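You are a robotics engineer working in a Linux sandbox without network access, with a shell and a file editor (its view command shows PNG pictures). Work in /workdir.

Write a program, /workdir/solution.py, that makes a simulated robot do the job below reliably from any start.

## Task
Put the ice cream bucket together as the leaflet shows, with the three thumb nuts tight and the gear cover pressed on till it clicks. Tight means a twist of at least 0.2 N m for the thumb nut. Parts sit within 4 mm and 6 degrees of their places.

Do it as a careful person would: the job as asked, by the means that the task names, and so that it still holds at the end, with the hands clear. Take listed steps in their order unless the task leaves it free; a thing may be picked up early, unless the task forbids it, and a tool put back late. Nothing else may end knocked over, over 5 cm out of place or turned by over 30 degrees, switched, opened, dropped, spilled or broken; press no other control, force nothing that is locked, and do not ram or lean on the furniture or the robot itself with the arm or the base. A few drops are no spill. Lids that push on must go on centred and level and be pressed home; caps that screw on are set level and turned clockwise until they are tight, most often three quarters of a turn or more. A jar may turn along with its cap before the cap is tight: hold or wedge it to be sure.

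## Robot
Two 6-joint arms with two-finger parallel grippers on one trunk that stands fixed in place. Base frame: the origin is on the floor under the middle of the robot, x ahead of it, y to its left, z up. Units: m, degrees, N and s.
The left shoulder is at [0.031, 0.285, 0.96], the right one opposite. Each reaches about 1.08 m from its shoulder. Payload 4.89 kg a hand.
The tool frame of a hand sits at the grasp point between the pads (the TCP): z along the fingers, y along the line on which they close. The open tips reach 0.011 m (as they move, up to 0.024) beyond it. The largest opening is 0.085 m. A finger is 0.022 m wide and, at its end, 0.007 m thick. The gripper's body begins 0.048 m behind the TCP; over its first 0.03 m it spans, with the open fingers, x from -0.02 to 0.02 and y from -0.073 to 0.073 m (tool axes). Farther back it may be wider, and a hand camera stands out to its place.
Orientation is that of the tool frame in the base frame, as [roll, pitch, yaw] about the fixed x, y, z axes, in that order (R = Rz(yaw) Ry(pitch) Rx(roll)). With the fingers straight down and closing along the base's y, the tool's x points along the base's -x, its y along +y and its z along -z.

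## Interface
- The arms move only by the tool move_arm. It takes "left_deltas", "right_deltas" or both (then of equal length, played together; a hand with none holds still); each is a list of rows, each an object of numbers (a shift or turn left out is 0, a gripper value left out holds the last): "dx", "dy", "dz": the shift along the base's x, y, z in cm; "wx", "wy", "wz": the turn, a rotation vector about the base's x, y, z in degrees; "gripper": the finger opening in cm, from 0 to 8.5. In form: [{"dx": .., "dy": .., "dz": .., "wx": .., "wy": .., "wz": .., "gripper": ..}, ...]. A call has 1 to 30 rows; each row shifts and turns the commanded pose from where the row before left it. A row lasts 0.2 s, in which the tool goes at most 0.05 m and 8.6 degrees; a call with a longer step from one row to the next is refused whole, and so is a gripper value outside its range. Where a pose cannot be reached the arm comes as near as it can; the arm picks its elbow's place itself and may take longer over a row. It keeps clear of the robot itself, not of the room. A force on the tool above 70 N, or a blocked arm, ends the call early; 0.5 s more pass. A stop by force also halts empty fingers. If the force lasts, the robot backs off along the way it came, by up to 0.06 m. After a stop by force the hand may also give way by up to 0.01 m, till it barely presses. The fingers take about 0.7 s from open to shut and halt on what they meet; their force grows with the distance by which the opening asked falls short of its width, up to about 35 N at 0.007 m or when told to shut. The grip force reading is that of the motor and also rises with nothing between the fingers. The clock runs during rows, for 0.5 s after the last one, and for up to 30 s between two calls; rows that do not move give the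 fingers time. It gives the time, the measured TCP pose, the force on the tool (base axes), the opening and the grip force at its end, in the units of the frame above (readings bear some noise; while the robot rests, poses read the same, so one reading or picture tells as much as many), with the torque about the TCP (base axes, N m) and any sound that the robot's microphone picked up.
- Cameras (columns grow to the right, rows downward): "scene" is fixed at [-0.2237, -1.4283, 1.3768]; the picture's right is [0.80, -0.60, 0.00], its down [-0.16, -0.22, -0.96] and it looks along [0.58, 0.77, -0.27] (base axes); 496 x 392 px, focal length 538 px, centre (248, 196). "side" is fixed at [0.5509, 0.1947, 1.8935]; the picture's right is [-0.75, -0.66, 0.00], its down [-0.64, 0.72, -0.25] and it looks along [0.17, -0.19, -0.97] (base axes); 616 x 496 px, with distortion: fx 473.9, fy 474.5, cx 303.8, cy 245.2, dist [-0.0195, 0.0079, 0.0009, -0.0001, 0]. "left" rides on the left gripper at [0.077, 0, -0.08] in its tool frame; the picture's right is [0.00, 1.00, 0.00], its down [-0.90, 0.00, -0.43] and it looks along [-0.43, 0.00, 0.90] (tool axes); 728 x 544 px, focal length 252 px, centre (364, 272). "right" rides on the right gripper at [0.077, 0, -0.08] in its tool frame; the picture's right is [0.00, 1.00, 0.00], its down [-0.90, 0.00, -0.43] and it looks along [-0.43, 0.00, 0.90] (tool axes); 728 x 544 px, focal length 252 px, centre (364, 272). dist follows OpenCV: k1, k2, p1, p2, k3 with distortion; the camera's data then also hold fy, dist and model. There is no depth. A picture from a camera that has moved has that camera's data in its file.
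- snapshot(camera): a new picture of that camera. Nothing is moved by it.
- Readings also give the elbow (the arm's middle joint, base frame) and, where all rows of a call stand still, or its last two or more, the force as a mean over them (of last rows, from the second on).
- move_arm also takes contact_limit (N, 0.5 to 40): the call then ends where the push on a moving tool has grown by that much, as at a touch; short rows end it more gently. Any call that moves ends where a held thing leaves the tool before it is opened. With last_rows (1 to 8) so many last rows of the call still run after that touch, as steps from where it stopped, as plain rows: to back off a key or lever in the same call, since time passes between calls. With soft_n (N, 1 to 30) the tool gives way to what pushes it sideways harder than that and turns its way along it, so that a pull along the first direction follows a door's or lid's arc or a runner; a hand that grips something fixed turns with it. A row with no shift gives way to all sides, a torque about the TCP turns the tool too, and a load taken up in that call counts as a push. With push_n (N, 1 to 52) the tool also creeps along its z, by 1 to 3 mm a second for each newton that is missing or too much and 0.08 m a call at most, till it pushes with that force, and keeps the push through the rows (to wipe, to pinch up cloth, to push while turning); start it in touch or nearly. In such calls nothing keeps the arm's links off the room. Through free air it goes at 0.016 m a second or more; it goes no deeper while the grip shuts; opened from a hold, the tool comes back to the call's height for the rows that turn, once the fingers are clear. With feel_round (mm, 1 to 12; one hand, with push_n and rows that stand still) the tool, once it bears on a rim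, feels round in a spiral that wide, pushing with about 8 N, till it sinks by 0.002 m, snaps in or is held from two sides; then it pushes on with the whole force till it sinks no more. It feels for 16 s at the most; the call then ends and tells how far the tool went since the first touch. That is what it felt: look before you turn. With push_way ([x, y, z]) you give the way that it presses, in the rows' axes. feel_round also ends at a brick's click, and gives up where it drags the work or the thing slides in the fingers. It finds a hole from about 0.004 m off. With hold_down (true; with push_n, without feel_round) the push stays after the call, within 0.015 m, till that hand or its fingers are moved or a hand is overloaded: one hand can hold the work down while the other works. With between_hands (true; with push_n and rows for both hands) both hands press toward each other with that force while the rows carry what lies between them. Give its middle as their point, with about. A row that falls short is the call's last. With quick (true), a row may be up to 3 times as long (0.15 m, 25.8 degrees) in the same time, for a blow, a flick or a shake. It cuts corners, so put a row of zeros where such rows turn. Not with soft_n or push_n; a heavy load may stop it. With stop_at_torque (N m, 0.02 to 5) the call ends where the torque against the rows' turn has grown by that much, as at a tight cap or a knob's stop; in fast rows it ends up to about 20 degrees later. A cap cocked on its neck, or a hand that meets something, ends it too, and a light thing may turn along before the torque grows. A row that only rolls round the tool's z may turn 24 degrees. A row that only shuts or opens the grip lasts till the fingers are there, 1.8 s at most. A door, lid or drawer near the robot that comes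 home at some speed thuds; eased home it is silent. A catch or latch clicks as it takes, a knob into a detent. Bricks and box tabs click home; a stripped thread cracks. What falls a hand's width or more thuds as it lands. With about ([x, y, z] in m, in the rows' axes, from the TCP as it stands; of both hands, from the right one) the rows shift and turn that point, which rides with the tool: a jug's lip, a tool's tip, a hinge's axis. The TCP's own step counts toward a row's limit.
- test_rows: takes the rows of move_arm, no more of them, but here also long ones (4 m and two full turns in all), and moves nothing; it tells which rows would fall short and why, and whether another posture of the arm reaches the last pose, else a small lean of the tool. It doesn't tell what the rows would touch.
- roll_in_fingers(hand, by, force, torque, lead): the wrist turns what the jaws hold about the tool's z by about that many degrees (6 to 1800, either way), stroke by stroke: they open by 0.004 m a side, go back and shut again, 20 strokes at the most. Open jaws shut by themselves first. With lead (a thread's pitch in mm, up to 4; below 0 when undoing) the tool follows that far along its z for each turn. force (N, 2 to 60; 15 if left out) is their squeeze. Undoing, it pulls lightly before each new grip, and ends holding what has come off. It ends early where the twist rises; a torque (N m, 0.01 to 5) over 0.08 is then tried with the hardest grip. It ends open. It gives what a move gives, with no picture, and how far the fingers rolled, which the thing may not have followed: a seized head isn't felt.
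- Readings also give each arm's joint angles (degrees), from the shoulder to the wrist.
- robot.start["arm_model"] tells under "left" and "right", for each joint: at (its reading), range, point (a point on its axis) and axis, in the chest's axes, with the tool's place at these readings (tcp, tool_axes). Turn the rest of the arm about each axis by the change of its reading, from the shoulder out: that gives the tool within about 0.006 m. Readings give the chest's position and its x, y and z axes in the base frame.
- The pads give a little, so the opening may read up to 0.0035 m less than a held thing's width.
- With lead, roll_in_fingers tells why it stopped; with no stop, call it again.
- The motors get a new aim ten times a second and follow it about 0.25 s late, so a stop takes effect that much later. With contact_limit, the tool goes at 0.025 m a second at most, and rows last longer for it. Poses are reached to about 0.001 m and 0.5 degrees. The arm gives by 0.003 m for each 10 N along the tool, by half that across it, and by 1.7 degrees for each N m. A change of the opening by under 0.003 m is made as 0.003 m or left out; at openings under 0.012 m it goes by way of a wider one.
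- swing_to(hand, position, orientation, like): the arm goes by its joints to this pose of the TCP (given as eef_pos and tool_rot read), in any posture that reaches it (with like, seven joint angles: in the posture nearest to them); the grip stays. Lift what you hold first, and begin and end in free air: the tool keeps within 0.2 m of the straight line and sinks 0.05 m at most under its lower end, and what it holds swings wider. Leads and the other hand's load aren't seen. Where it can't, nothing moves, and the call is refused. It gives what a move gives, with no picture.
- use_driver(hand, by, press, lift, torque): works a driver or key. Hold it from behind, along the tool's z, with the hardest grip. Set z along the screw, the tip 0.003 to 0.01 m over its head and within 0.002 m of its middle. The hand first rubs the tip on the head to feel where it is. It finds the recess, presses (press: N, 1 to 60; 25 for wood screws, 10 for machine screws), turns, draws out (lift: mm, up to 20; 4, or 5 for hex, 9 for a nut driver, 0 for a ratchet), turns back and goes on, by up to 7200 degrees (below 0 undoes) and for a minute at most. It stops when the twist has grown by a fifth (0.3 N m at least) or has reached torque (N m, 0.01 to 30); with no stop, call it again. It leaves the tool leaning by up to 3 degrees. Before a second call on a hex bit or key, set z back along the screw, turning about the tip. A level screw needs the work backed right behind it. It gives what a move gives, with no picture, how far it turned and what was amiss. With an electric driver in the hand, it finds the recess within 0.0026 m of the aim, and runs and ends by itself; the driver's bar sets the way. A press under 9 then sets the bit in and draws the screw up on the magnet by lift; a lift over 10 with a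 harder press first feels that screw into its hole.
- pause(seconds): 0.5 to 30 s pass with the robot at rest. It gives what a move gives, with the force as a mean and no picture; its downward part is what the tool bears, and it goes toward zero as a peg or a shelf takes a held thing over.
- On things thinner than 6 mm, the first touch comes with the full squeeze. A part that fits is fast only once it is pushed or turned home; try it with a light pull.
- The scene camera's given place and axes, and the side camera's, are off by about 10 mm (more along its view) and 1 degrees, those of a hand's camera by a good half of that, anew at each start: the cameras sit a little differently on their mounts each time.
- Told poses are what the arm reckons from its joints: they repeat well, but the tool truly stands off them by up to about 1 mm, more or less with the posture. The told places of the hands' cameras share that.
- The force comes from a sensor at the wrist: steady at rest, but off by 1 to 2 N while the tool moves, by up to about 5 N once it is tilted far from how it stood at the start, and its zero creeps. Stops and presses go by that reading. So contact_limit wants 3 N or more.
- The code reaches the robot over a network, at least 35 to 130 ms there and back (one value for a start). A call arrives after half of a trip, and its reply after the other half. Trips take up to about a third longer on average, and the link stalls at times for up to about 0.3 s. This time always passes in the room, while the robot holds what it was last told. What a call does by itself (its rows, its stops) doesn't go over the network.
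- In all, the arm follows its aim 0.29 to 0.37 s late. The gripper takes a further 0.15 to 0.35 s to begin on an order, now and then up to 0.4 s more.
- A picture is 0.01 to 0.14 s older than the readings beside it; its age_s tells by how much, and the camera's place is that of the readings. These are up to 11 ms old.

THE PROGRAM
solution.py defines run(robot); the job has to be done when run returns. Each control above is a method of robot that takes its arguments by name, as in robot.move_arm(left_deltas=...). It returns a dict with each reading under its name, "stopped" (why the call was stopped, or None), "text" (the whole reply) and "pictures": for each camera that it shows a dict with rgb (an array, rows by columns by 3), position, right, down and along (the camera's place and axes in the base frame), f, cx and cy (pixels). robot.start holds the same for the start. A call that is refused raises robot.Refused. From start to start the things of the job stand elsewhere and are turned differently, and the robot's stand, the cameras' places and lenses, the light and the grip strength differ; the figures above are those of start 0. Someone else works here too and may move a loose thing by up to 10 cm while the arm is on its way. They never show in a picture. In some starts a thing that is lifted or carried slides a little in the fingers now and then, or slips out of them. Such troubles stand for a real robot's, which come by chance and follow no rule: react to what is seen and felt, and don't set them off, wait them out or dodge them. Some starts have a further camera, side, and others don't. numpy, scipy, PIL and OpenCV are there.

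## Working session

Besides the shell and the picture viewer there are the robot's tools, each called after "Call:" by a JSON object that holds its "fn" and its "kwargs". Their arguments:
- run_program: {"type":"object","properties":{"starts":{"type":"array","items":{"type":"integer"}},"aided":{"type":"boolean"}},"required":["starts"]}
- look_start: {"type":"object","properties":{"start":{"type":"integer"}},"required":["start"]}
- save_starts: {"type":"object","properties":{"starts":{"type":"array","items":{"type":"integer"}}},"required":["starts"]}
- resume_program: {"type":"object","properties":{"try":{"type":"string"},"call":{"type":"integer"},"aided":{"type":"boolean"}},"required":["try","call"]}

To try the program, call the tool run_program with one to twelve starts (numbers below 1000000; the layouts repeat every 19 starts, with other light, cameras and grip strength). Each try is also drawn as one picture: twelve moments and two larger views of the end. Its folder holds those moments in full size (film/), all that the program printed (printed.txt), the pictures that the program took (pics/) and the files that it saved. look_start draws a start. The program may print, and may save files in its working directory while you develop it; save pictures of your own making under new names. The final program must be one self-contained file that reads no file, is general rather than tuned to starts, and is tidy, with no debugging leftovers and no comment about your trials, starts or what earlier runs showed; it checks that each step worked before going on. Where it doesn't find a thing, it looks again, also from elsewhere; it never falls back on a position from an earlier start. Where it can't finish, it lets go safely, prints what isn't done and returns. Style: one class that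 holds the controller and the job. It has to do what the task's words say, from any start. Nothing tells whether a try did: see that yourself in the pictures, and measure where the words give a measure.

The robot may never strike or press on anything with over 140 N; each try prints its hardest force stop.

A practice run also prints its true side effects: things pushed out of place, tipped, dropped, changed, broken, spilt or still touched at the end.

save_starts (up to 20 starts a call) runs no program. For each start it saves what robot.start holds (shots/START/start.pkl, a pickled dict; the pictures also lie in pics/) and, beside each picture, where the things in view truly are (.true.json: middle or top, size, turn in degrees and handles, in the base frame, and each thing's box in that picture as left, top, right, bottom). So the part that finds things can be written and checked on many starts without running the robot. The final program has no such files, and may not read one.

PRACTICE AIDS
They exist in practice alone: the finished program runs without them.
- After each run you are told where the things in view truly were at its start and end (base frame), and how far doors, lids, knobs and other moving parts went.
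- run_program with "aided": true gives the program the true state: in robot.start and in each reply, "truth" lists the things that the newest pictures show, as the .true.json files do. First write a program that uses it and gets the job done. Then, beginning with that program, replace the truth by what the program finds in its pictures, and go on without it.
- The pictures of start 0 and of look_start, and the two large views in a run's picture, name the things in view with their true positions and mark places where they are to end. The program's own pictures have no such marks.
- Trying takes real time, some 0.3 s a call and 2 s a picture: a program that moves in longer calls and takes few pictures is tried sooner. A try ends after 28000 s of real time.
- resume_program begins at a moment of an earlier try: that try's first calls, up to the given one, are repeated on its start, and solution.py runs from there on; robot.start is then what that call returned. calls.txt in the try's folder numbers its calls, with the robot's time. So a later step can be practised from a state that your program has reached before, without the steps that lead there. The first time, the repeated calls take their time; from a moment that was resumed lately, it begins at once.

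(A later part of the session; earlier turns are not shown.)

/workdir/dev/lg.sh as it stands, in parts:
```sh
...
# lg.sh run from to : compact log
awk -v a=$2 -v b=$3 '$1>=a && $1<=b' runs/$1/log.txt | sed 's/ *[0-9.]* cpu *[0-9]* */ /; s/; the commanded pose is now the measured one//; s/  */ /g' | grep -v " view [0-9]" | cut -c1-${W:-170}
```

Call:
{"fn": "run_program", "kwargs": {"starts": [53,69,70,71,72,73,74,75,76,77,78,79], "aided": true}}

```text
start 53: the program ran to its end; ended at 1399 s after 475 calls; force stops 0; side effects: none; picture: runs/020_start53/film.png
truly, at the start (base frame, m): ice cream bucket middle [0.879, 0.01, 0.827], turned 93.0 degrees; cream can middle [0.953, -0.188, 0.797], turned -109.0 degrees; dasher middle [0.814, -0.253, 0.822], turned -154.0 degrees; can lid middle [0.975, -0.342, 0.754], turned 13.0 degrees; gear frame middle [0.888, 0.35, 0.763], turned -86.0 degrees; crown gear middle [0.686, 0.093, 0.751], turned -76.0 degrees; bucket crank middle [0.696, -0.236, 0.802], turned -84.0 degrees; gear cover middle [0.833, -0.385, 0.773], turned -32.0 degrees; thumb nut middle [0.706, -0.098, 0.748], turned 108.0 degrees; thumb nut middle [0.905, 0.527, 0.748], turned 110.0 degrees; thumb nut middle [0.708, 0.17, 0.748], turned -136.0 degrees; crank rest middle [0.693, -0.205, 0.792], turned -84.0 degrees
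truly, at the end (base frame, m): ice cream bucket middle [0.737, 0.055, 0.827], turned 96.0 degrees; cream can middle [0.735, 0.067, 0.813], turned -90.0 degrees; dasher middle [0.735, 0.066, 0.842], turned -83.0 degrees; can lid middle [0.735, 0.067, 0.875], turned 49.0 degrees; gear frame middle [0.736, 0.061, 0.915], turned 96.0 degrees; crown gear middle [0.735, 0.067, 0.915], turned -85.0 degrees; bucket crank middle [0.724, 0.167, 0.896], turned 96.0 degrees; gear cover middle [0.735, 0.066, 0.937], turned 98.0 degrees; thumb nut middle [0.748, -0.046, 0.912], turned 65.0 degrees; thumb nut middle [0.841, 0.108, 0.912], turned 52.0 degrees; thumb nut middle [0.624, 0.084, 0.912], turned -148.0 degrees
the frame does not sit right; trying again
built 11 t 1399 cpu 69 calls 475

start 69: the program ran to its end; ended at 1113 s after 334 calls; force stops 0; side effects: none; picture: runs/020_start69/film.png
truly, at the start (base frame, m): ice cream bucket middle [0.736, 0.058, 0.827], turned -177.0 degrees; cream can middle [0.974, -0.261, 0.797], turned -37.0 degrees; dasher middle [0.725, -0.146, 0.822], turned 111.0 degrees; can lid middle [1.001, -0.458, 0.754], turned -28.0 degrees; gear frame middle [0.846, 0.438, 0.763], turned 93.0 degrees; crown gear middle [0.635, 0.388, 0.751], turned -52.0 degrees; bucket crank middle [0.72, -0.345, 0.802], turned -100.0 degrees; gear cover middle [0.992, -0.066, 0.773], turned -28.0 degrees; thumb nut middle [0.777, 0.255, 0.748], turned -136.0 degrees; thumb nut middle [0.663, 0.264, 0.748], turned -164.0 degrees; thumb nut middle [0.646, 0.47, 0.748], turned -158.0 degrees; crank rest middle [0.726, -0.314, 0.792], turned -100.0 degrees
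truly, at the end (base frame, m): ice cream bucket middle [0.736, 0.059, 0.827], turned -177.0 degrees; cream can middle [0.724, 0.057, 0.813], turned -6.0 degrees; dasher middle [0.724, 0.058, 0.842], turned -177.0 degrees; can lid middle [0.724, 0.057, 0.875], turned 4.0 degrees; gear frame middle [0.73, 0.058, 0.915], turned -177.0 degrees; crown gear middle [0.725, 0.058, 0.915], turned -80.0 degrees; bucket crank middle [0.622, 0.054, 0.896], turned -177.0 degrees; gear cover middle [0.725, 0.058, 0.937], turned -177.0 degrees; thumb nut middle [0.699, -0.052, 0.912], turned 163.0 degrees; thumb nut middle [0.837, 0.063, 0.912], turned 152.0 degrees; thumb nut middle [0.69, 0.166, 0.912], turned 141.0 degrees
built 11 t 1113 cpu 48 calls 334

start 70: the program ran to its end; ended at 1251 s after 427 calls; force stops 0; side effects: none; picture: runs/020_start70/film.png
truly, at the start (base frame, m): ice cream bucket middle [0.725, 0.021, 0.827], turned -86.0 degrees; cream can middle [0.949, -0.032, 0.797], turned -71.0 degrees; dasher middle [0.69, -0.182, 0.822], turned 60.0 degrees; can lid middle [1.046, -0.258, 0.754], turned 66.0 degrees; gear frame middle [0.809, 0.3, 0.763], turned 84.0 degrees; crown gear middle [0.63, 0.381, 0.751], turned 83.0 degrees; bucket crank middle [0.638, -0.354, 0.802], turned -105.0 degrees; gear cover middle [0.835, -0.31, 0.773], turned 120.0 degrees; thumb nut middle [0.891, 0.117, 0.748], turned -65.0 degrees; thumb nut middle [0.6, 0.308, 0.748], turned -6.0 degrees; thumb nut middle [0.615, 0.515, 0.748], turned -23.0 degrees; crank rest middle [0.646, -0.324, 0.792], turned -105.0 degrees
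truly, at the end (base frame, m): ice cream bucket middle [0.68, 0.02, 0.827], turned -85.0 degrees; cream can middle [0.681, 0.007, 0.813], turned -43.0 degrees; dasher middle [0.681, 0.007, 0.842], turned 96.0 degrees; can lid middle [0.68, 0.007, 0.875], turned 89.0 degrees; gear frame middle [0.68, 0.012, 0.915], turned -85.0 degrees; crown gear middle [0.68, 0.007, 0.915], turned 44.0 degrees; bucket crank middle [0.69, -0.095, 0.896], turned -85.0 degrees; gear cover middle [0.68, 0.007, 0.937], turned -85.0 degrees; thumb nut middle [0.793, -0.011, 0.912], turned -100.0 degrees; thumb nut middle [0.671, 0.12, 0.912], turned -54.0 degrees; thumb nut middle [0.576, -0.032, 0.912], turned -103.0 degrees; crank rest middle [0.646, -0.324, 0.792], turned -105.0 degrees
the can is not where it was; trying again
the lid slipped out of the fingers; trying again
the frame does not sit right; trying again
built 11 t 1251 cpu 60 calls 427

start 71: the program ran to its end; ended at 1240 s after 400 calls; force stops 0; side effects: none; picture: runs/020_start71/film.png
truly, at the start (base frame, m): ice cream bucket middle [0.748, -0.033, 0.827], turned 1.0 degrees; cream can middle [0.975, -0.158, 0.797], turned -17.0 degrees; dasher middle [0.796, -0.234, 0.822], turned -20.0 degrees; can lid middle [0.97, -0.367, 0.754], turned -145.0 degrees; gear frame middle [0.835, 0.291, 0.763], turned -98.0 degrees; crown gear middle [0.642, 0.418, 0.751], turned 103.0 degrees; bucket crank middle [0.634, -0.409, 0.802], turned -117.0 degrees; gear cover middle [0.781, -0.391, 0.773], turned 1.0 degrees; thumb nut middle [0.609, 0.282, 0.748], turned -61.0 degrees; thumb nut middle [0.961, 0.03, 0.748], turned 115.0 degrees; thumb nut middle [0.63, 0.194, 0.748], turned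 80.0 degrees; crank rest middle [0.649, -0.381, 0.792], turned -117.0 degrees
truly, at the end (base frame, m): ice cream bucket middle [0.749, -0.032, 0.827], turned 2.0 degrees; cream can middle [0.761, -0.033, 0.813], turned 1.0 degrees; dasher middle [0.761, -0.032, 0.842], turned 2.0 degrees; can lid middle [0.761, -0.033, 0.875], turned -129.0 degrees; gear frame middle [0.756, -0.032, 0.915], turned 2.0 degrees; crown gear middle [0.761, -0.032, 0.915], turned 60.0 degrees; bucket crank middle [0.863, -0.029, 0.896], turned 2.0 degrees; gear cover middle [0.761, -0.032, 0.937], turned 2.0 degrees; thumb nut middle [0.648, -0.036, 0.912], turned -118.0 degrees; thumb nut middle [0.794, -0.14, 0.912], turned 70.0 degrees; thumb nut middle [0.786, 0.078, 0.912], turned 37.0 degrees; crank rest middle [0.648, -0.381, 0.792], turned -117.0 degrees
the nut does not lie as it did; trying again
built 11 t 1240 cpu 55 calls 400

start 72: the program ran to its end; ended at 1303 s after 441 calls; force stops 0; side effects: none; picture: runs/020_start72/film.png
truly, at the start (base frame, m): ice cream bucket middle [0.879, 0.01, 0.827], turned 93.0 degrees; cream can middle [0.953, -0.188, 0.797], turned -109.0 degrees; dasher middle [0.814, -0.253, 0.822], turned -154.0 degrees; can lid middle [0.975, -0.342, 0.754], turned 13.0 degrees; gear frame middle [0.888, 0.35, 0.763], turned -86.0 degrees; crown gear middle [0.686, 0.093, 0.751], turned -76.0 degrees; bucket crank middle [0.696, -0.236, 0.802], turned -84.0 degrees; gear cover middle [0.833, -0.385, 0.773], turned -32.0 degrees; thumb nut middle [0.706, -0.098, 0.748], turned 108.0 degrees; thumb nut middle [0.905, 0.527, 0.748], turned 110.0 degrees; thumb nut middle [0.708, 0.17, 0.748], turned -136.0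 degrees
truly, at the end (base frame, m): ice cream bucket middle [0.742, 0.051, 0.827], turned 92.0 degrees; cream can middle [0.742, 0.062, 0.813], turned -95.0 degrees; dasher middle [0.742, 0.063, 0.842], turned -88.0 degrees; can lid middle [0.742, 0.063, 0.875], turned 44.0 degrees; gear frame middle [0.743, 0.057, 0.915], turned 92.0 degrees; crown gear middle [0.742, 0.063, 0.915], turned -89.0 degrees; bucket crank middle [0.74, 0.165, 0.896], turned 92.0 degrees; gear cover middle [0.742, 0.062, 0.937], turned 92.0 degrees; thumb nut middle [0.745, -0.05, 0.912], turned -145.0 degrees; thumb nut middle [0.849, 0.095, 0.912], turned 48.0 degrees; thumb nut middle [0.631, 0.088, 0.912], turned -175.0 degrees
the nut does not lie as it did; trying again
the frame does not sit right; trying again
built 11 t 1303 cpu 65 calls 441

start 73: the program ran to its end; ended at 1251 s after 398 calls; force stops 0; side effects: none; picture: runs/020_start73/film.png
truly, at the start (base frame, m): ice cream bucket middle [0.841, -0.069, 0.827], turned -87.0 degrees; cream can middle [0.999, -0.276, 0.797], turned -46.0 degrees; dasher middle [0.784, -0.28, 0.822], turned -154.0 degrees; can lid middle [0.828, -0.558, 0.754], turned -76.0 degrees; gear frame middle [0.878, 0.213, 0.763], turned -91.0 degrees; crown gear middle [0.725, 0.429, 0.751], turned -150.0 degrees; bucket crank middle [0.657, -0.239, 0.766], turned 99.0 degrees; gear cover middle [0.825, -0.427, 0.773], turned -91.0 degrees; thumb nut middle [0.651, 0.077, 0.748], turned -148.0 degrees; thumb nut middle [0.706, 0.126, 0.748], turned -170.0 degrees; thumb nut middle [0.693, 0.247, 0.748], turned -87.0 degrees; crank rest middle [0.703, -0.411, 0.792], turned -90.0 degrees
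truly, at the end (base frame, m): ice cream bucket middle [0.724, -0.031, 0.827], turned -87.0 degrees; cream can middle [0.725, -0.043, 0.813], turned -28.0 degrees; dasher middle [0.724, -0.043, 0.842], turned -87.0 degrees; can lid middle [0.725, -0.043, 0.875], turned -44.0 degrees; gear frame middle [0.725, -0.038, 0.915], turned -87.0 degrees; crown gear middle [0.725, -0.043, 0.915], turned 168.0 degrees; bucket crank middle [0.729, -0.146, 0.896], turned -87.0 degrees; gear cover middle [0.725, -0.043, 0.937], turned -86.0 degrees; thumb nut middle [0.617, -0.077, 0.912], turned 169.0 degrees; thumb nut middle [0.835, -0.067, 0.912], turned 178.0 degrees; thumb nut middle [0.719, 0.07, 0.912], turned -145.0 degrees; crank rest middle [0.703, -0.411, 0.792], turned -90.0 degrees
built 11 t 1251 cpu 58 calls 398

start 74: the program ran to its end; ended at 1098 s after 357 calls; force stops 0; side effects: none; picture: runs/020_start74/film.png
truly, at the start (base frame, m): ice cream bucket middle [0.784, -0.03, 0.827], turned -8.0 degrees; cream can middle [1.006, -0.236, 0.797], turned 35.0 degrees; dasher middle [0.814, -0.301, 0.822], turned -102.0 degrees; can lid middle [0.963, -0.41, 0.754], turned -24.0 degrees; gear frame middle [0.842, 0.283, 0.763], turned 103.0 degrees; crown gear middle [0.643, 0.22, 0.751], turned -41.0 degrees; bucket crank middle [0.656, -0.399, 0.802], turned -72.0 degrees; gear cover middle [0.779, -0.418, 0.773], turned 62.0 degrees; thumb nut middle [0.701, -0.269, 0.748], turned -145.0 degrees; thumb nut middle [0.613, 0.014, 0.748], turned -138.0 degrees; thumb nut middle [0.608, 0.293, 0.748], turned -44.0 degrees; crank rest middle [0.646, -0.37, 0.792], turned -72.0 degrees
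truly, at the end (base frame, m): ice cream bucket middle [0.705, -0.014, 0.827], turned -11.0 degrees; cream can middle [0.716, -0.016, 0.813], turned 54.0 degrees; dasher middle [0.716, -0.015, 0.843], turned -11.0 degrees; can lid middle [0.716, -0.016, 0.875], turned 10.0 degrees; gear frame middle [0.711, -0.014, 0.915], turned -11.0 degrees; crown gear middle [0.716, -0.015, 0.915], turned -53.0 degrees; bucket crank middle [0.817, -0.036, 0.896], turned -11.0 degrees; gear cover middle [0.716, -0.015, 0.937], turned -12.0 degrees; thumb nut middle [0.724, -0.129, 0.912], turned -95.0 degrees; thumb nut middle [0.606, 0.006, 0.912], turned -165.0 degrees; thumb nut middle [0.766, 0.086, 0.912], turned -84.0 degrees; crank rest middle [0.646, -0.37, 0.792], turned -72.0 degrees
built 11 t 1098 cpu 54 calls 357

start 75: the program ran to its end; ended at 1124 s after 361 calls; force stops 0; side effects: none; picture: runs/020_start75/film.png
truly, at the start (base frame, m): ice cream bucket middle [0.836, -0.089, 0.827], turned -100.0 degrees; cream can middle [1.017, -0.325, 0.797], turned 22.0 degrees; dasher middle [0.876, -0.33, 0.822], turned -154.0 degrees; can lid middle [0.964, -0.5, 0.754], turned -53.0 degrees; gear frame middle [0.846, 0.286, 0.763], turned -2.0 degrees; crown gear middle [0.662, 0.414, 0.751], turned 144.0 degrees; bucket crank middle [0.645, -0.484, 0.802], turned -113.0 degrees; gear cover middle [0.802, -0.489, 0.773], turned 119.0 degrees; thumb nut middle [0.646, 0.284, 0.748], turned 113.0 degrees; thumb nut middle [0.779, 0.108, 0.748], turned -36.0 degrees; thumb nut middle [0.71, 0.114, 0.748], turned 84.0 degrees; crank rest middle [0.658, -0.455, 0.792], turned -113.0 degrees
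truly, at the end (base frame, m): ice cream bucket middle [0.74, -0.046, 0.827], turned -98.0 degrees; cream can middle [0.739, -0.058, 0.813], turned 43.0 degrees; dasher middle [0.74, -0.058, 0.842], turned -98.0 degrees; can lid middle [0.74, -0.058, 0.875], turned -17.0 degrees; gear frame middle [0.741, -0.053, 0.915], turned -98.0 degrees; crown gear middle [0.74, -0.058, 0.915], turned 106.0 degrees; bucket crank middle [0.725, -0.158, 0.896], turned -98.0 degrees; gear cover middle [0.74, -0.058, 0.937], turned -98.0 degrees; thumb nut middle [0.626, -0.071, 0.912], turned 68.0 degrees; thumb nut middle [0.842, -0.103, 0.912], turned -32.0 degrees; thumb nut middle [0.755, 0.054, 0.912], turned 42.0 degrees; crank rest middle [0.658, -0.455, 0.792], turned -113.0 degrees
the nut is not where it was; trying again
built 11 t 1124 cpu 52 calls 361

start 76: the program ran to its end; ended at 1454 s after 503 calls; force stops 0; side effects: none; picture: runs/020_start76/film.png
truly, at the start (base frame, m): ice cream bucket middle [0.802, -0.027, 0.827], turned -86.0 degrees; cream can middle [0.972, -0.258, 0.797], turned 86.0 degrees; dasher middle [0.814, -0.256, 0.822], turned -167.0 degrees; can lid middle [1.03, -0.455, 0.754], turned -57.0 degrees; gear frame middle [0.855, 0.244, 0.763], turned -92.0 degrees; crown gear middle [0.649, 0.295, 0.751], turned -29.0 degrees; bucket crank middle [0.663, -0.405, 0.802], turned -100.0 degrees; gear cover middle [0.787, -0.459, 0.773], turned -41.0 degrees; thumb nut middle [0.633, 0.027, 0.748], turned 9.0 degrees; thumb nut middle [0.634, 0.111, 0.748], turned 32.0 degrees; thumb nut middle [0.641, 0.426, 0.748], turned 74.0 degrees; crank rest middle [0.668, -0.374, 0.792], turned -100.0 degrees
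truly, at the end (base frame, m): ice cream bucket middle [0.682, -0.122, 0.827], turned -85.0 degrees; cream can middle [0.682, -0.134, 0.813], turned 122.0 degrees; dasher middle [0.684, -0.134, 0.842], turned -85.0 degrees; can lid middle [0.683, -0.134, 0.875], turned -37.0 degrees; gear frame middle [0.683, -0.129, 0.915], turned -85.0 degrees; crown gear middle [0.684, -0.134, 0.915], turned -69.0 degrees; bucket crank middle [0.693, -0.235, 0.896], turned -85.0 degrees; gear cover middle [0.684, -0.134, 0.937], turned -85.0 degrees; thumb nut middle [0.794, -0.154, 0.912], turned 46.0 degrees; thumb nut middle [0.673, -0.022, 0.912], turned -24.0 degrees; thumb nut middle [0.577, -0.173, 0.912], turned 3.0 degrees; crank rest middle [0.669, -0.374, 0.792], turned -100.0 degrees
the crank does not go in; trying again
the crank does not sit right; trying again
built 11 t 1454 cpu 65 calls 503

start 77: the program ran to its end; ended at 1335 s after 472 calls; force stops 0; side effects: none; picture: runs/020_start77/film.png
truly, at the start (base frame, m): ice cream bucket middle [0.801, -0.056, 0.827], turned -179.0 degrees; cream can middle [1.063, -0.201, 0.797], turned 156.0 degrees; dasher middle [0.839, -0.302, 0.822], turned -145.0 degrees; can lid middle [0.869, -0.465, 0.754], turned 166.0 degrees; gear frame middle [0.856, 0.214, 0.763], turned -92.0 degrees; crown gear middle [0.668, 0.368, 0.751], turned -53.0 degrees; bucket crank middle [0.631, -0.427, 0.802], turned -96.0 degrees; gear cover middle [0.605, -0.178, 0.773], turned -19.0 degrees; thumb nut middle [0.824, 0.455, 0.748], turned -174.0 degrees; thumb nut middle [0.652, 0.176, 0.748], turned -38.0 degrees; thumb nut middle [0.604, 0.021, 0.748], turned -19.0 degrees; crank rest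 middle [0.634, -0.395, 0.792], turned -96.0 degrees
truly, at the end (base frame, m): ice cream bucket middle [0.705, -0.013, 0.827], turned -177.0 degrees; cream can middle [0.693, -0.015, 0.813], turned 177.0 degrees; dasher middle [0.693, -0.015, 0.842], turned -177.0 degrees; can lid middle [0.693, -0.015, 0.875], turned -160.0 degrees; gear frame middle [0.698, -0.015, 0.915], turned -177.0 degrees; crown gear middle [0.694, -0.015, 0.915], turned -50.0 degrees; bucket crank middle [0.591, -0.021, 0.896], turned -176.0 degrees; gear cover middle [0.693, -0.015, 0.937], turned -177.0 degrees; thumb nut middle [0.657, 0.093, 0.912], turned 97.0 degrees; thumb nut middle [0.669, -0.125, 0.912], turned -99.0 degrees; thumb nut middle [0.805, -0.008, 0.912], turned -45.0 degrees; crank rest middle [0.635, -0.395, 0.792], turned -97.0 degrees
the gear slipped out of the fingers; trying again
built 11 t 1335 cpu 63 calls 472

start 78: the program ran to its end; ended at 1336 s after 458 calls; force stops 0; side effects: none; picture: runs/020_start78/film.png
truly, at the start (base frame, m): ice cream bucket middle [0.724, -0.104, 0.827], turned -94.0 degrees; cream can middle [0.953, -0.277, 0.797], turned 33.0 degrees; dasher middle [0.779, -0.322, 0.822], turned -146.0 degrees; can lid middle [0.987, -0.469, 0.754], turned -100.0 degrees; gear frame middle [0.831, 0.21, 0.763], turned 0.0 degrees; crown gear middle [0.636, 0.424, 0.751], turned -76.0 degrees; bucket crank middle [0.639, -0.418, 0.802], turned -91.0 degrees; gear cover middle [0.75, -0.491, 0.773], turned -43.0 degrees; thumb nut middle [0.618, 0.211, 0.748], turned 128.0 degrees; thumb nut middle [0.719, 0.048, 0.748], turned -174.0 degrees; thumb nut middle [0.823, 0.375, 0.748], turned 123.0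 degrees; crank rest middle [0.64, -0.387, 0.792], turned -91.0 degrees
truly, at the end (base frame, m): ice cream bucket middle [0.704, -0.101, 0.827], turned -98.0 degrees; cream can middle [0.703, -0.113, 0.813], turned 41.0 degrees; dasher middle [0.702, -0.113, 0.842], turned -98.0 degrees; can lid middle [0.703, -0.113, 0.875], turned -78.0 degrees; gear frame middle [0.702, -0.108, 0.915], turned -98.0 degrees; crown gear middle [0.702, -0.113, 0.915], turned -117.0 degrees; bucket crank middle [0.687, -0.214, 0.896], turned -98.0 degrees; gear cover middle [0.701, -0.113, 0.937], turned -99.0 degrees; thumb nut middle [0.717, -0.001, 0.912], turned 90.0 degrees; thumb nut middle [0.806, -0.157, 0.912], turned 149.0 degrees; thumb nut middle [0.59, -0.127, 0.912], turned 55.0 degrees; crank rest middle [0.64, -0.387, 0.792], turned -91.0 degrees
the frame does not sit right; trying again
built 11 t 1336 cpu 63 calls 458

start 79: the program ran to its end; ended at 1326 s after 437 calls; force stops 0; side effects: none; picture: runs/020_start79/film.png
truly, at the start (base frame, m): ice cream bucket middle [0.77, -0.097, 0.827], turned -28.0 degrees; cream can middle [1.056, -0.253, 0.797], turned 118.0 degrees; dasher middle [1.026, -0.104, 0.822], turned -92.0 degrees; can lid middle [0.923, -0.47, 0.754], turned 105.0 degrees; gear frame middle [0.915, 0.258, 0.763], turned -93.0 degrees; crown gear middle [0.718, 0.353, 0.751], turned -148.0 degrees; bucket crank middle [0.792, -0.38, 0.766], turned -88.0 degrees; gear cover middle [0.75, -0.577, 0.773], turned -42.0 degrees; thumb nut middle [0.752, 0.136, 0.748], turned 81.0 degrees; thumb nut middle [0.706, 0.189, 0.748], turned 17.0 degrees; thumb nut middle [0.657, 0.19, 0.748], turned -172.0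 degrees; crank rest middle [0.703, -0.411, 0.792], turned -90.0 degrees
truly, at the end (base frame, m): ice cream bucket middle [0.731, -0.061, 0.827], turned -29.0 degrees; cream can middle [0.741, -0.068, 0.813], turned 137.0 degrees; dasher middle [0.742, -0.068, 0.842], turned -29.0 degrees; can lid middle [0.741, -0.068, 0.875], turned 136.0 degrees; gear frame middle [0.737, -0.064, 0.915], turned -29.0 degrees; crown gear middle [0.741, -0.067, 0.915], turned -177.0 degrees; bucket crank middle [0.832, -0.116, 0.896], turned -29.0 degrees; gear cover middle [0.742, -0.067, 0.937], turned -29.0 degrees; thumb nut middle [0.82, 0.015, 0.912], turned 52.0 degrees; thumb nut middle [0.715, -0.177, 0.912], turned -27.0 degrees; thumb nut middle [0.643, -0.013, 0.912], turned 143.0 degrees; crank rest middle [0.703, -0.411, 0.792], turned -90.0 degrees
the dasher does not lie as it did; trying again
built 11 t 1326 cpu 60 calls 437
```

```bash
cd /workdir; for s in 53 70 72 78; do n=$(grep -n "frame does not sit" runs/020_start$s/log.txt | head -1 | cut -d: -f1); m=$(grep -n "> take frame" runs/020_start$s/log.txt | head -1 | cut -d: -f1); echo == $s; sed -n "$m,$((n+22))p" runs/020_start$s/log.txt | sed 's/ *[0-9.]* cpu *[0-9]* */ /; s/  */ /g' | grep -v " view \|line_up\|CHECK" | awk '/> sink/{s=1} s||/> lift/||/ 1 \[/{print}' | grep -v "let_go\|free_hand\|search_round\|find_again" | cut -c1-165 | head -24; done
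```

```text
== 53
 172 move_arm l 1 [888.8 344.9 756.3] gap 73.6 F [-0.5 -0.2 1. ] 
 172 > lift 0.05
 189 > sink 0.026 0.0
 190 move_arm l 16 {'contact_limit': 5} [739.7 64.5 928.4] gap 73.6 F [ 2.8 -0.8 -3.3] stopped in row 5 (left hand): the force on the tool changed by as much as was 
 191 move_arm l 8 {'contact_limit': 15} [738. 63.9 946.8] gap 73.6 F [ 0.4 -0.3 -3.8] 
 192 LOAD 0.67/971 moved [-0. 0. -0.] [ 0.1 -0.5 0.1] frame err [-3.3 0. 0.9] dyaw 0.3 lean 0.4/1
 192 ASM buc 0.77/217 can 0.82/40 das 0.00/0 lid 0.69/70 moved [-0. -0.2 0. ] [-0. 0. 0.] bucket err [-1.9 -1.7 0.8] dyaw 0.5 lean 0.1/0
 193 move_arm l 5 {'contact_limit': 5} [738.7 64.7 942.8] gap 73.6 F [ 0.3 -0.7 -3.6] 
 194 LOAD 0.69/971 moved [-0. -0. 0.] [ 0. -0. 0.] frame err [-3.7 -0.2 0.7] dyaw -0.2 lean 0.2/0
 194 ASM buc 0.74/215 can 0.87/42 das 0.00/0 lid 0.68/69 moved [0. 0.1 0. ] [ 0. 0. -0.] bucket err [-1.9 -1.6 0.9] dyaw 0.5 lean 0.1/0
 195 move_arm l 5 {'contact_limit': 5} [738.9 64.6 942.6] gap 73.6 F [ 0.1 -0.7 -3.4] 
 196 LOAD 0.69/971 moved [-0. 0. 0.] [-0. 0. 0.] frame err [-3.6 -0.3 0.4] dyaw 0.3 lean 0.3/1
 196 ASM buc 0.74/214 can 0.88/43 das 0.00/0 lid 0.65/69 moved [-0.1 -0. -0.1] [ 0. -0. 0.] bucket err [-2. -1.7 0.7] dyaw 0.5 lean 0.1/0
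 197 move_arm l 5 {'contact_limit': 5} [738.3 63.8 942.4] gap 73.6 F [ 0.3 -0.7 -3.5] 
 198 LOAD 0.68/971 moved [ 0. -0. -0.] [0. 0. 0.] frame err [-3.2 0. 0.5] dyaw 0.3 lean 0.5/1
 198 ASM buc 0.76/216 can 0.86/37 das 0.00/0 lid 0.64/68 moved [0. 0.1 0.1] [-0. 0. -0.] bucket err [-2. -1.5 0.9] dyaw 0.5 lean 0.1/0
 199 move_arm l 6 {'contact_limit': 5} [739.1 64.7 934.4] gap 73.6 F [-0.1 -0.5 -3. ] 
 200 LOAD 0.70/969 moved [-0. -0. 0.] [-0. -0. -0.] frame err [-3.4 -0.6 0.5] dyaw -0.2 lean 0.5/0
 200 ASM buc 0.76/225 can 0.90/44 das 0.00/0 lid 0.67/67 moved [ 0.1 -0.4 0. ] [-0. -0. 0.] bucket err [-1.9 -1.9 0.9] dyaw 0.5 lean 0.1/0
 201 move_arm l 5 {'contact_limit': 5} [738.6 63.7 933.3] gap 73.6 F [-0.1 -0.5 -3.3] 
 202 LOAD 0.70/969 moved [ 0. 0. -0.] [ 0. -0. 0.] frame err [-3.1 -0.5 0.4] dyaw -0.2 lean 0.3/1
 202 ASM buc 0.77/229 can 0.86/44 das 0.00/0 lid 0.63/68 moved [-0.2 -0. -0. ] [-0. 0. -0.] bucket err [-2.1 -1.9 0.9] dyaw 0.5 lean 0.1/0
 203 move_arm l 5 {'contact_limit': 5} [737.8 63.6 934.1] gap 73.6 F [ 0.3 -0.8 -2.5] 
 204 LOAD 0.69/970 moved [-0. -0. 0.] [-0. 0. 0.] frame err [-3.6 -0.2 1.4] dyaw 0.3 lean 0.3/1
== 70
 181 move_arm l 1 [809.2 305.6 756.8] gap 73.6 F [-0.6 0.8 1.9] 
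 181 > lift 0.05
 198 > sink 0.026 0.0
 199 move_arm l 16 {'contact_limit': 5} [684.9 10.2 928.6] gap 73.6 F [ 6.6 -0.4 -4.9] stopped in row 6 (left hand): the force on the tool changed by as much as was 
 200 move_arm l 8 {'contact_limit': 15} [683.3 10.4 948.1] gap 73.3 F [ 0.8 -0.4 -2.9] 
 201 LOAD 0.76/969 moved [-0.7 -0.2 0.2] [ 2.2 -9.5 1.5] frame err [-3. 0.2 0.8] dyaw -0.3 lean 9.7/10
 201 ASM buc 0.63/307 can 0.76/45 das 0.00/0 lid 0.57/88 moved [-1.2 -1. -0.2] [-0.1 0.1 -0.5] bucket err [-2.6 2. 0.5] dyaw 0.5 lean 0.1/0
 202 move_arm l 6 {'contact_limit': 5} [679.3 9.3 943.2] gap 73.3 F [ 0. -0.5 -3. ] 
 203 LOAD 0.76/968 moved [ 0. -0. 0.] [-0. 0.1 0. ] frame err [-3.1 0.7 0.6] dyaw 0.4 lean 0.4/0
 203 ASM buc 0.67/332 can 0.00/0 das 0.00/0 lid 0.92/66 moved [-0.1 0.3 -0. ] [ 0. -0.1 -0.3] bucket err [-2.7 2.2 0.4] dyaw 0.2 lean 0.2/0
 204 move_arm l 5 {'contact_limit': 5} [679.5 9.3 943. ] gap 73.3 F [ 0.1 -0.1 -2.7] 
 205 LOAD 0.75/969 moved [-0. 0. 0.] [-0. 0. -0.] frame err [-2.7 0.4 0.5] dyaw 0.4 lean 0.2/1
 205 ASM buc 0.67/335 can 0.00/0 das 0.00/0 lid 0.90/67 moved [ 0.2 -0.2 -0. ] [ 0. -0. -0.] bucket err [-2.5 1.9 0.4] dyaw 0.1 lean 0.1/0
 206 move_arm l 5 {'contact_limit': 5} [679.3 8.6 943.3] gap 73.3 F [ 0.4 0. -2.6] 
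 207 LOAD 0.74/969 moved [ 0. -0. -0.] [-0. -0. 0.] frame err [-3. 0.8 0.5] dyaw -0.1 lean 0.3/0
 207 ASM buc 0.69/336 can 0.00/0 das 0.00/0 lid 0.87/66 moved [ 0. -0.1 -0.1] [ 0. -0. -0.1] bucket err [-2.5 1.9 0.3] dyaw 0.1 lean 0.1/0
 208 move_arm l 6 {'contact_limit': 5} [680.2 9.2 933.9] gap 73.3 F [ 0.1 -0.6 -2.9] 
 209 LOAD 0.77/966 moved [ 0. 0. -0.] [-0. 0. -0.] frame err [-3.1 0.5 0.1] dyaw -0.1 lean 0.5/0
 209 ASM buc 0.73/327 can 0.00/0 das 0.05/16 lid 0.74/64 moved [ 0. 0.1 -0.1] [ 0. -0. -0.] bucket err [-2.4 1.9 0.2] dyaw 0.0 lean 0.2/0
 210 move_arm l 5 {'contact_limit': 5} [680.3 7.9 934. ] gap 73.3 F [ 0. 0.6 -2.9] 
 211 LOAD 0.75/965 moved [ 0. -0. -0.] [0. 0. 0.] frame err [-2.9 0.2 0.4] dyaw 0.4 lean 0.1/0
 211 ASM buc 0.73/326 can 0.00/0 das 0.09/17 lid 0.78/63 moved [ 0. -0. 0.3] [-0. -0. 0.] bucket err [-2.4 1.9 0.6] dyaw 0.0 lean 0.2/0
 212 move_arm l 5 {'contact_limit': 5} [679.8 8.7 934.3] gap 73.3 F [ 1. -0.2 -2.4] 
 213 LOAD 0.76/966 moved [-0. 0. 0.] [-0. 0. -0.] frame err [-3. 0.9 0.5] dyaw -0.1 lean 0.1/0
== 72
 167 move_arm l 1 [889. 344.5 757. ] gap 73.5 F [-0.2 -0.2 0.9] 
 167 > lift 0.05
 184 > sink 0.026 0.0
 185 move_arm l 16 {'contact_limit': 5} [741.8 62.5 921.2] gap 73.5 F [-0.3 -0.6 -3.7] stopped in row 7 (left hand): the force on the tool changed by as much as was 
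 186 move_arm l 10 {'contact_limit': 15} [742.6 63.8 948.2] gap 73.5 F [ 0. 0.3 -3.8] 
 187 LOAD 0.67/890 moved [-0. 0. -0.] [ 0.1 -0.7 0.4] frame err [0.8 2.5 0.6] dyaw 0.2 lean 1.0/1
 187 ASM buc 0.78/208 can 0.70/49 das 0.00/0 lid 0.65/69 moved [-0. -0.1 0.1] [-0. 0. -0.] bucket err [0.3 0.2 0.7] dyaw -0.5 lean 0.1/0
 188 move_arm l 5 {'contact_limit': 5} [742.3 61.5 943.9] gap 73.5 F [ 0. 0.4 -3.2] 
 189 LOAD 0.68/895 moved [-0.1 -0. 0.1] [ 0. -0.1 0.1] frame err [0.4 2.2 1. ] dyaw 0.1 lean 0.3/0
 189 ASM buc 0.77/213 can 0.46/43 das 0.00/0 lid 0.67/64 moved [-0.1 0.3 -0. ] [ 0. 0. -0.] bucket err [0.2 0.5 0.7] dyaw -0.5 lean 0.1/0
 190 move_arm l 5 {'contact_limit': 5} [742.6 62.7 943.5] gap 73.5 F [ 0.2 0.4 -3. ] 
 191 LOAD 0.68/896 moved [-0.1 -0. 0. ] [ 0. -0. 0.] frame err [0.7 2.5 0.8] dyaw -0.4 lean 0.3/0
 191 ASM buc 0.78/208 can 0.69/46 das 0.00/0 lid 0.65/67 moved [ 0.1 -0.1 0. ] [-0. -0. 0.] bucket err [0.2 0.4 0.7] dyaw -0.5 lean 0.1/0
 192 move_arm l 5 {'contact_limit': 5} [743.4 61.8 943.3] gap 73.5 F [-0.1 0.1 -2.8] 
 193 LOAD 0.68/896 moved [0. 0. 0.] [ 0. -0. 0.] frame err [0.4 1.9 0.5] dyaw -0.4 lean 0.4/0
 193 ASM buc 0.73/211 can 0.53/46 das 0.00/0 lid 0.64/65 moved [-0.1 0.1 -0.2] [0. 0. 0.] bucket err [0.2 0.5 0.5] dyaw -0.5 lean 0.1/0
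 194 move_arm l 6 {'contact_limit': 5} [741.7 63.5 935.1] gap 73.5 F [ 0.3 0.4 -2.9] 
 195 LOAD 0.69/892 moved [-0. -0. 0.] [ 0. -0. 0.] frame err [-0.1 2.3 0.1] dyaw -0.4 lean 0.3/0
 195 ASM buc 0.75/223 can 0.56/45 das 0.11/14 lid 0.65/66 moved [ 0.1 -0. 0.1] [0. 0. 0.] bucket err [0.3 0.5 0.6] dyaw -0.5 lean 0.0/0
 196 move_arm l 5 {'contact_limit': 5} [742.1 63.7 935. ] gap 73.5 F [ 0. -0.2 -3. ] 
 197 LOAD 0.69/893 moved [ 0. 0. -0.] [ 0. -0. 0.] frame err [0.3 2.6 0.1] dyaw -0.5 lean 0.5/0
 197 ASM buc 0.77/219 can 0.61/49 das 0.05/15 lid 0.66/66 moved [0.1 0.2 0. ] [ 0. -0. -0.] bucket err [0.4 0.6 0.6] dyaw -0.5 lean 0.0/0
 198 move_arm l 5 {'contact_limit': 5} [742.2 63.5 934.8] gap 73.5 F [-0.1 0.3 -3.3] 
 199 LOAD 0.70/892 moved [ 0. -0. -0.] [-0. 0. -0.] frame err [0.1 2.4 0.8] dyaw 0.0 lean 0.2/0
== 78
 159 move_arm l 1 [838.4 209.7 757.4] gap 73.2 F [-1.1 0.4 4.4] 
 159 > lift 0.05
 175 > sink 0.026 0.0
 176 move_arm l 16 {'contact_limit': 5} [ 704.6 -115.7 918.3] gap 73.2 F [-1.3 -0.8 -4.1] stopped in row 8 (left hand): the force on the tool changed by as much as w
 177 move_arm l 10 {'contact_limit': 15} [ 705.1 -115.1 948. ] gap 73.2 F [-0.7 -0.1 -4.6] 
 178 LOAD 0.79/951 moved [-0.2 0. 0.1] [-0.1 -0.8 -0.6] frame err [-0.3 0.4 0.4] dyaw -0.2 lean 0.7/1
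 178 ASM buc 0.74/353 can 0.74/65 das 0.00/0 lid 0.80/92 moved [-0.1 -0. -0. ] [ 0. -0. 0.1] bucket err [0.3 2.4 0.3] dyaw 0.2 lean 0.1/0
 179 move_arm l 5 {'contact_limit': 5} [ 705.1 -115. 943.8] gap 73.2 F [-0.4 0.3 -4.1] 
 180 LOAD 0.81/951 moved [-0. -0. 0.] [-0. -0. -0.] frame err [-0. 1.4 0.5] dyaw 0.3 lean 0.3/0
 180 ASM buc 0.70/332 can 0.70/65 das 0.00/0 lid 0.80/92 moved [0.1 0.2 0.2] [-0. 0. -0.] bucket err [0.3 2.6 0.6] dyaw 0.2 lean 0.1/0
 181 move_arm l 5 {'contact_limit': 5} [ 705.1 -115.2 943.6] gap 73.2 F [-0.3 0.4 -4.1] 
 182 LOAD 0.81/951 moved [0. 0. 0.] [-0. 0. -0.] frame err [0.3 1.3 0.2] dyaw 0.3 lean 0.5/1
 182 ASM buc 0.71/343 can 0.74/63 das 0.00/0 lid 0.76/88 moved [ 0.2 -0. -0.2] [-0. -0. -0.] bucket err [0.5 2.6 0.4] dyaw 0.2 lean 0.1/0
 183 move_arm l 5 {'contact_limit': 5} [ 705.8 -116. 943.4] gap 73.2 F [-0.6 0.4 -3.9] 
 184 LOAD 0.80/951 moved [-0. -0. -0.] [-0. 0. 0.] frame err [-0.3 0.3 0.1] dyaw -0.2 lean 0.3/0
 184 ASM buc 0.67/342 can 0.78/62 das 0.00/0 lid 0.80/91 moved [-0.1 -0.3 -0. ] [-0. -0. 0.] bucket err [0.3 2.3 0.3] dyaw 0.2 lean 0.1/0
 185 move_arm l 6 {'contact_limit': 5} [ 704.4 -115. 934.5] gap 73.2 F [-0.6 0.1 -4.2] 
 186 LOAD 0.82/947 moved [ 0. 0. -0.] [-0. 0. -0.] frame err [0.1 1.2 0.1] dyaw 0.3 lean 0.3/0
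 186 ASM buc 0.73/309 can 0.72/67 das 0.08/20 lid 0.74/85 moved [-0.1 0.1 0. ] [ 0. 0. -0.] bucket err [0.3 2.4 0.4] dyaw 0.2 lean 0.1/0
 187 move_arm l 5 {'contact_limit': 5} [ 704.6 -115.1 935.3] gap 73.2 F [-0.6 0.1 -4. ] 
 188 LOAD 0.82/947 moved [-0. -0. -0.] [0. 0. 0.] frame err [0.5 1.4 0.8] dyaw 0.3 lean 0.2/0
 188 ASM buc 0.74/311 can 0.68/67 das 0.19/21 lid 0.74/85 moved [ 0.1 0. -0.1] [-0. 0. -0.] bucket err [0.4 2.4 0.3] dyaw 0.2 lean 0.1/0
 189 move_arm l 5 {'contact_limit': 5} [ 704.4 -115.1 933.9] gap 73.2 F [-0.6 0. -4.5] 
 190 LOAD 0.81/947 moved [ 0. -0. -0.] [0. 0. 0.] frame err [0.3 1.4 0.7] dyaw 0.3 lean 0.2/0
```

```bash
cd /workdir && ls runs | tail -15 && wc -l src/*.py && cat dev/build.sh && cat dev/lg.sh
```

```text
018_start67
018_start68
019_start67
020_start53
020_start69
020_start70
020_start71
020_start72
020_start73
020_start74
020_start75
020_start76
020_start77
020_start78
020_start79
  190 src/a_geo.py
   72 src/b_parts.py
   94 src/c_arm.py
  168 src/d_plan.py
  441 src/e_see.py
  814 src/f_job.py
 1779 total
#!/bin/bash
cd /workdir; cat src/a_geo.py src/b_parts.py src/c_arm.py src/d_plan.py src/e_see.py src/f_job.py "$@" > solution.py; python -c "import ast;ast.parse(open('solution.py').read())"; wc -l solution.py
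#!/bin/bash
# lg.sh run from to : compact log
awk -v a=$2 -v b=$3 '$1>=a && $1<=b' runs/$1/log.txt | sed 's/ *[0-9.]* cpu *[0-9]* */ /; s/; the commanded pose is now the measured one//; s/  */ /g' | grep -v " view [0-9]" | cut -c1-${W:-170}
```

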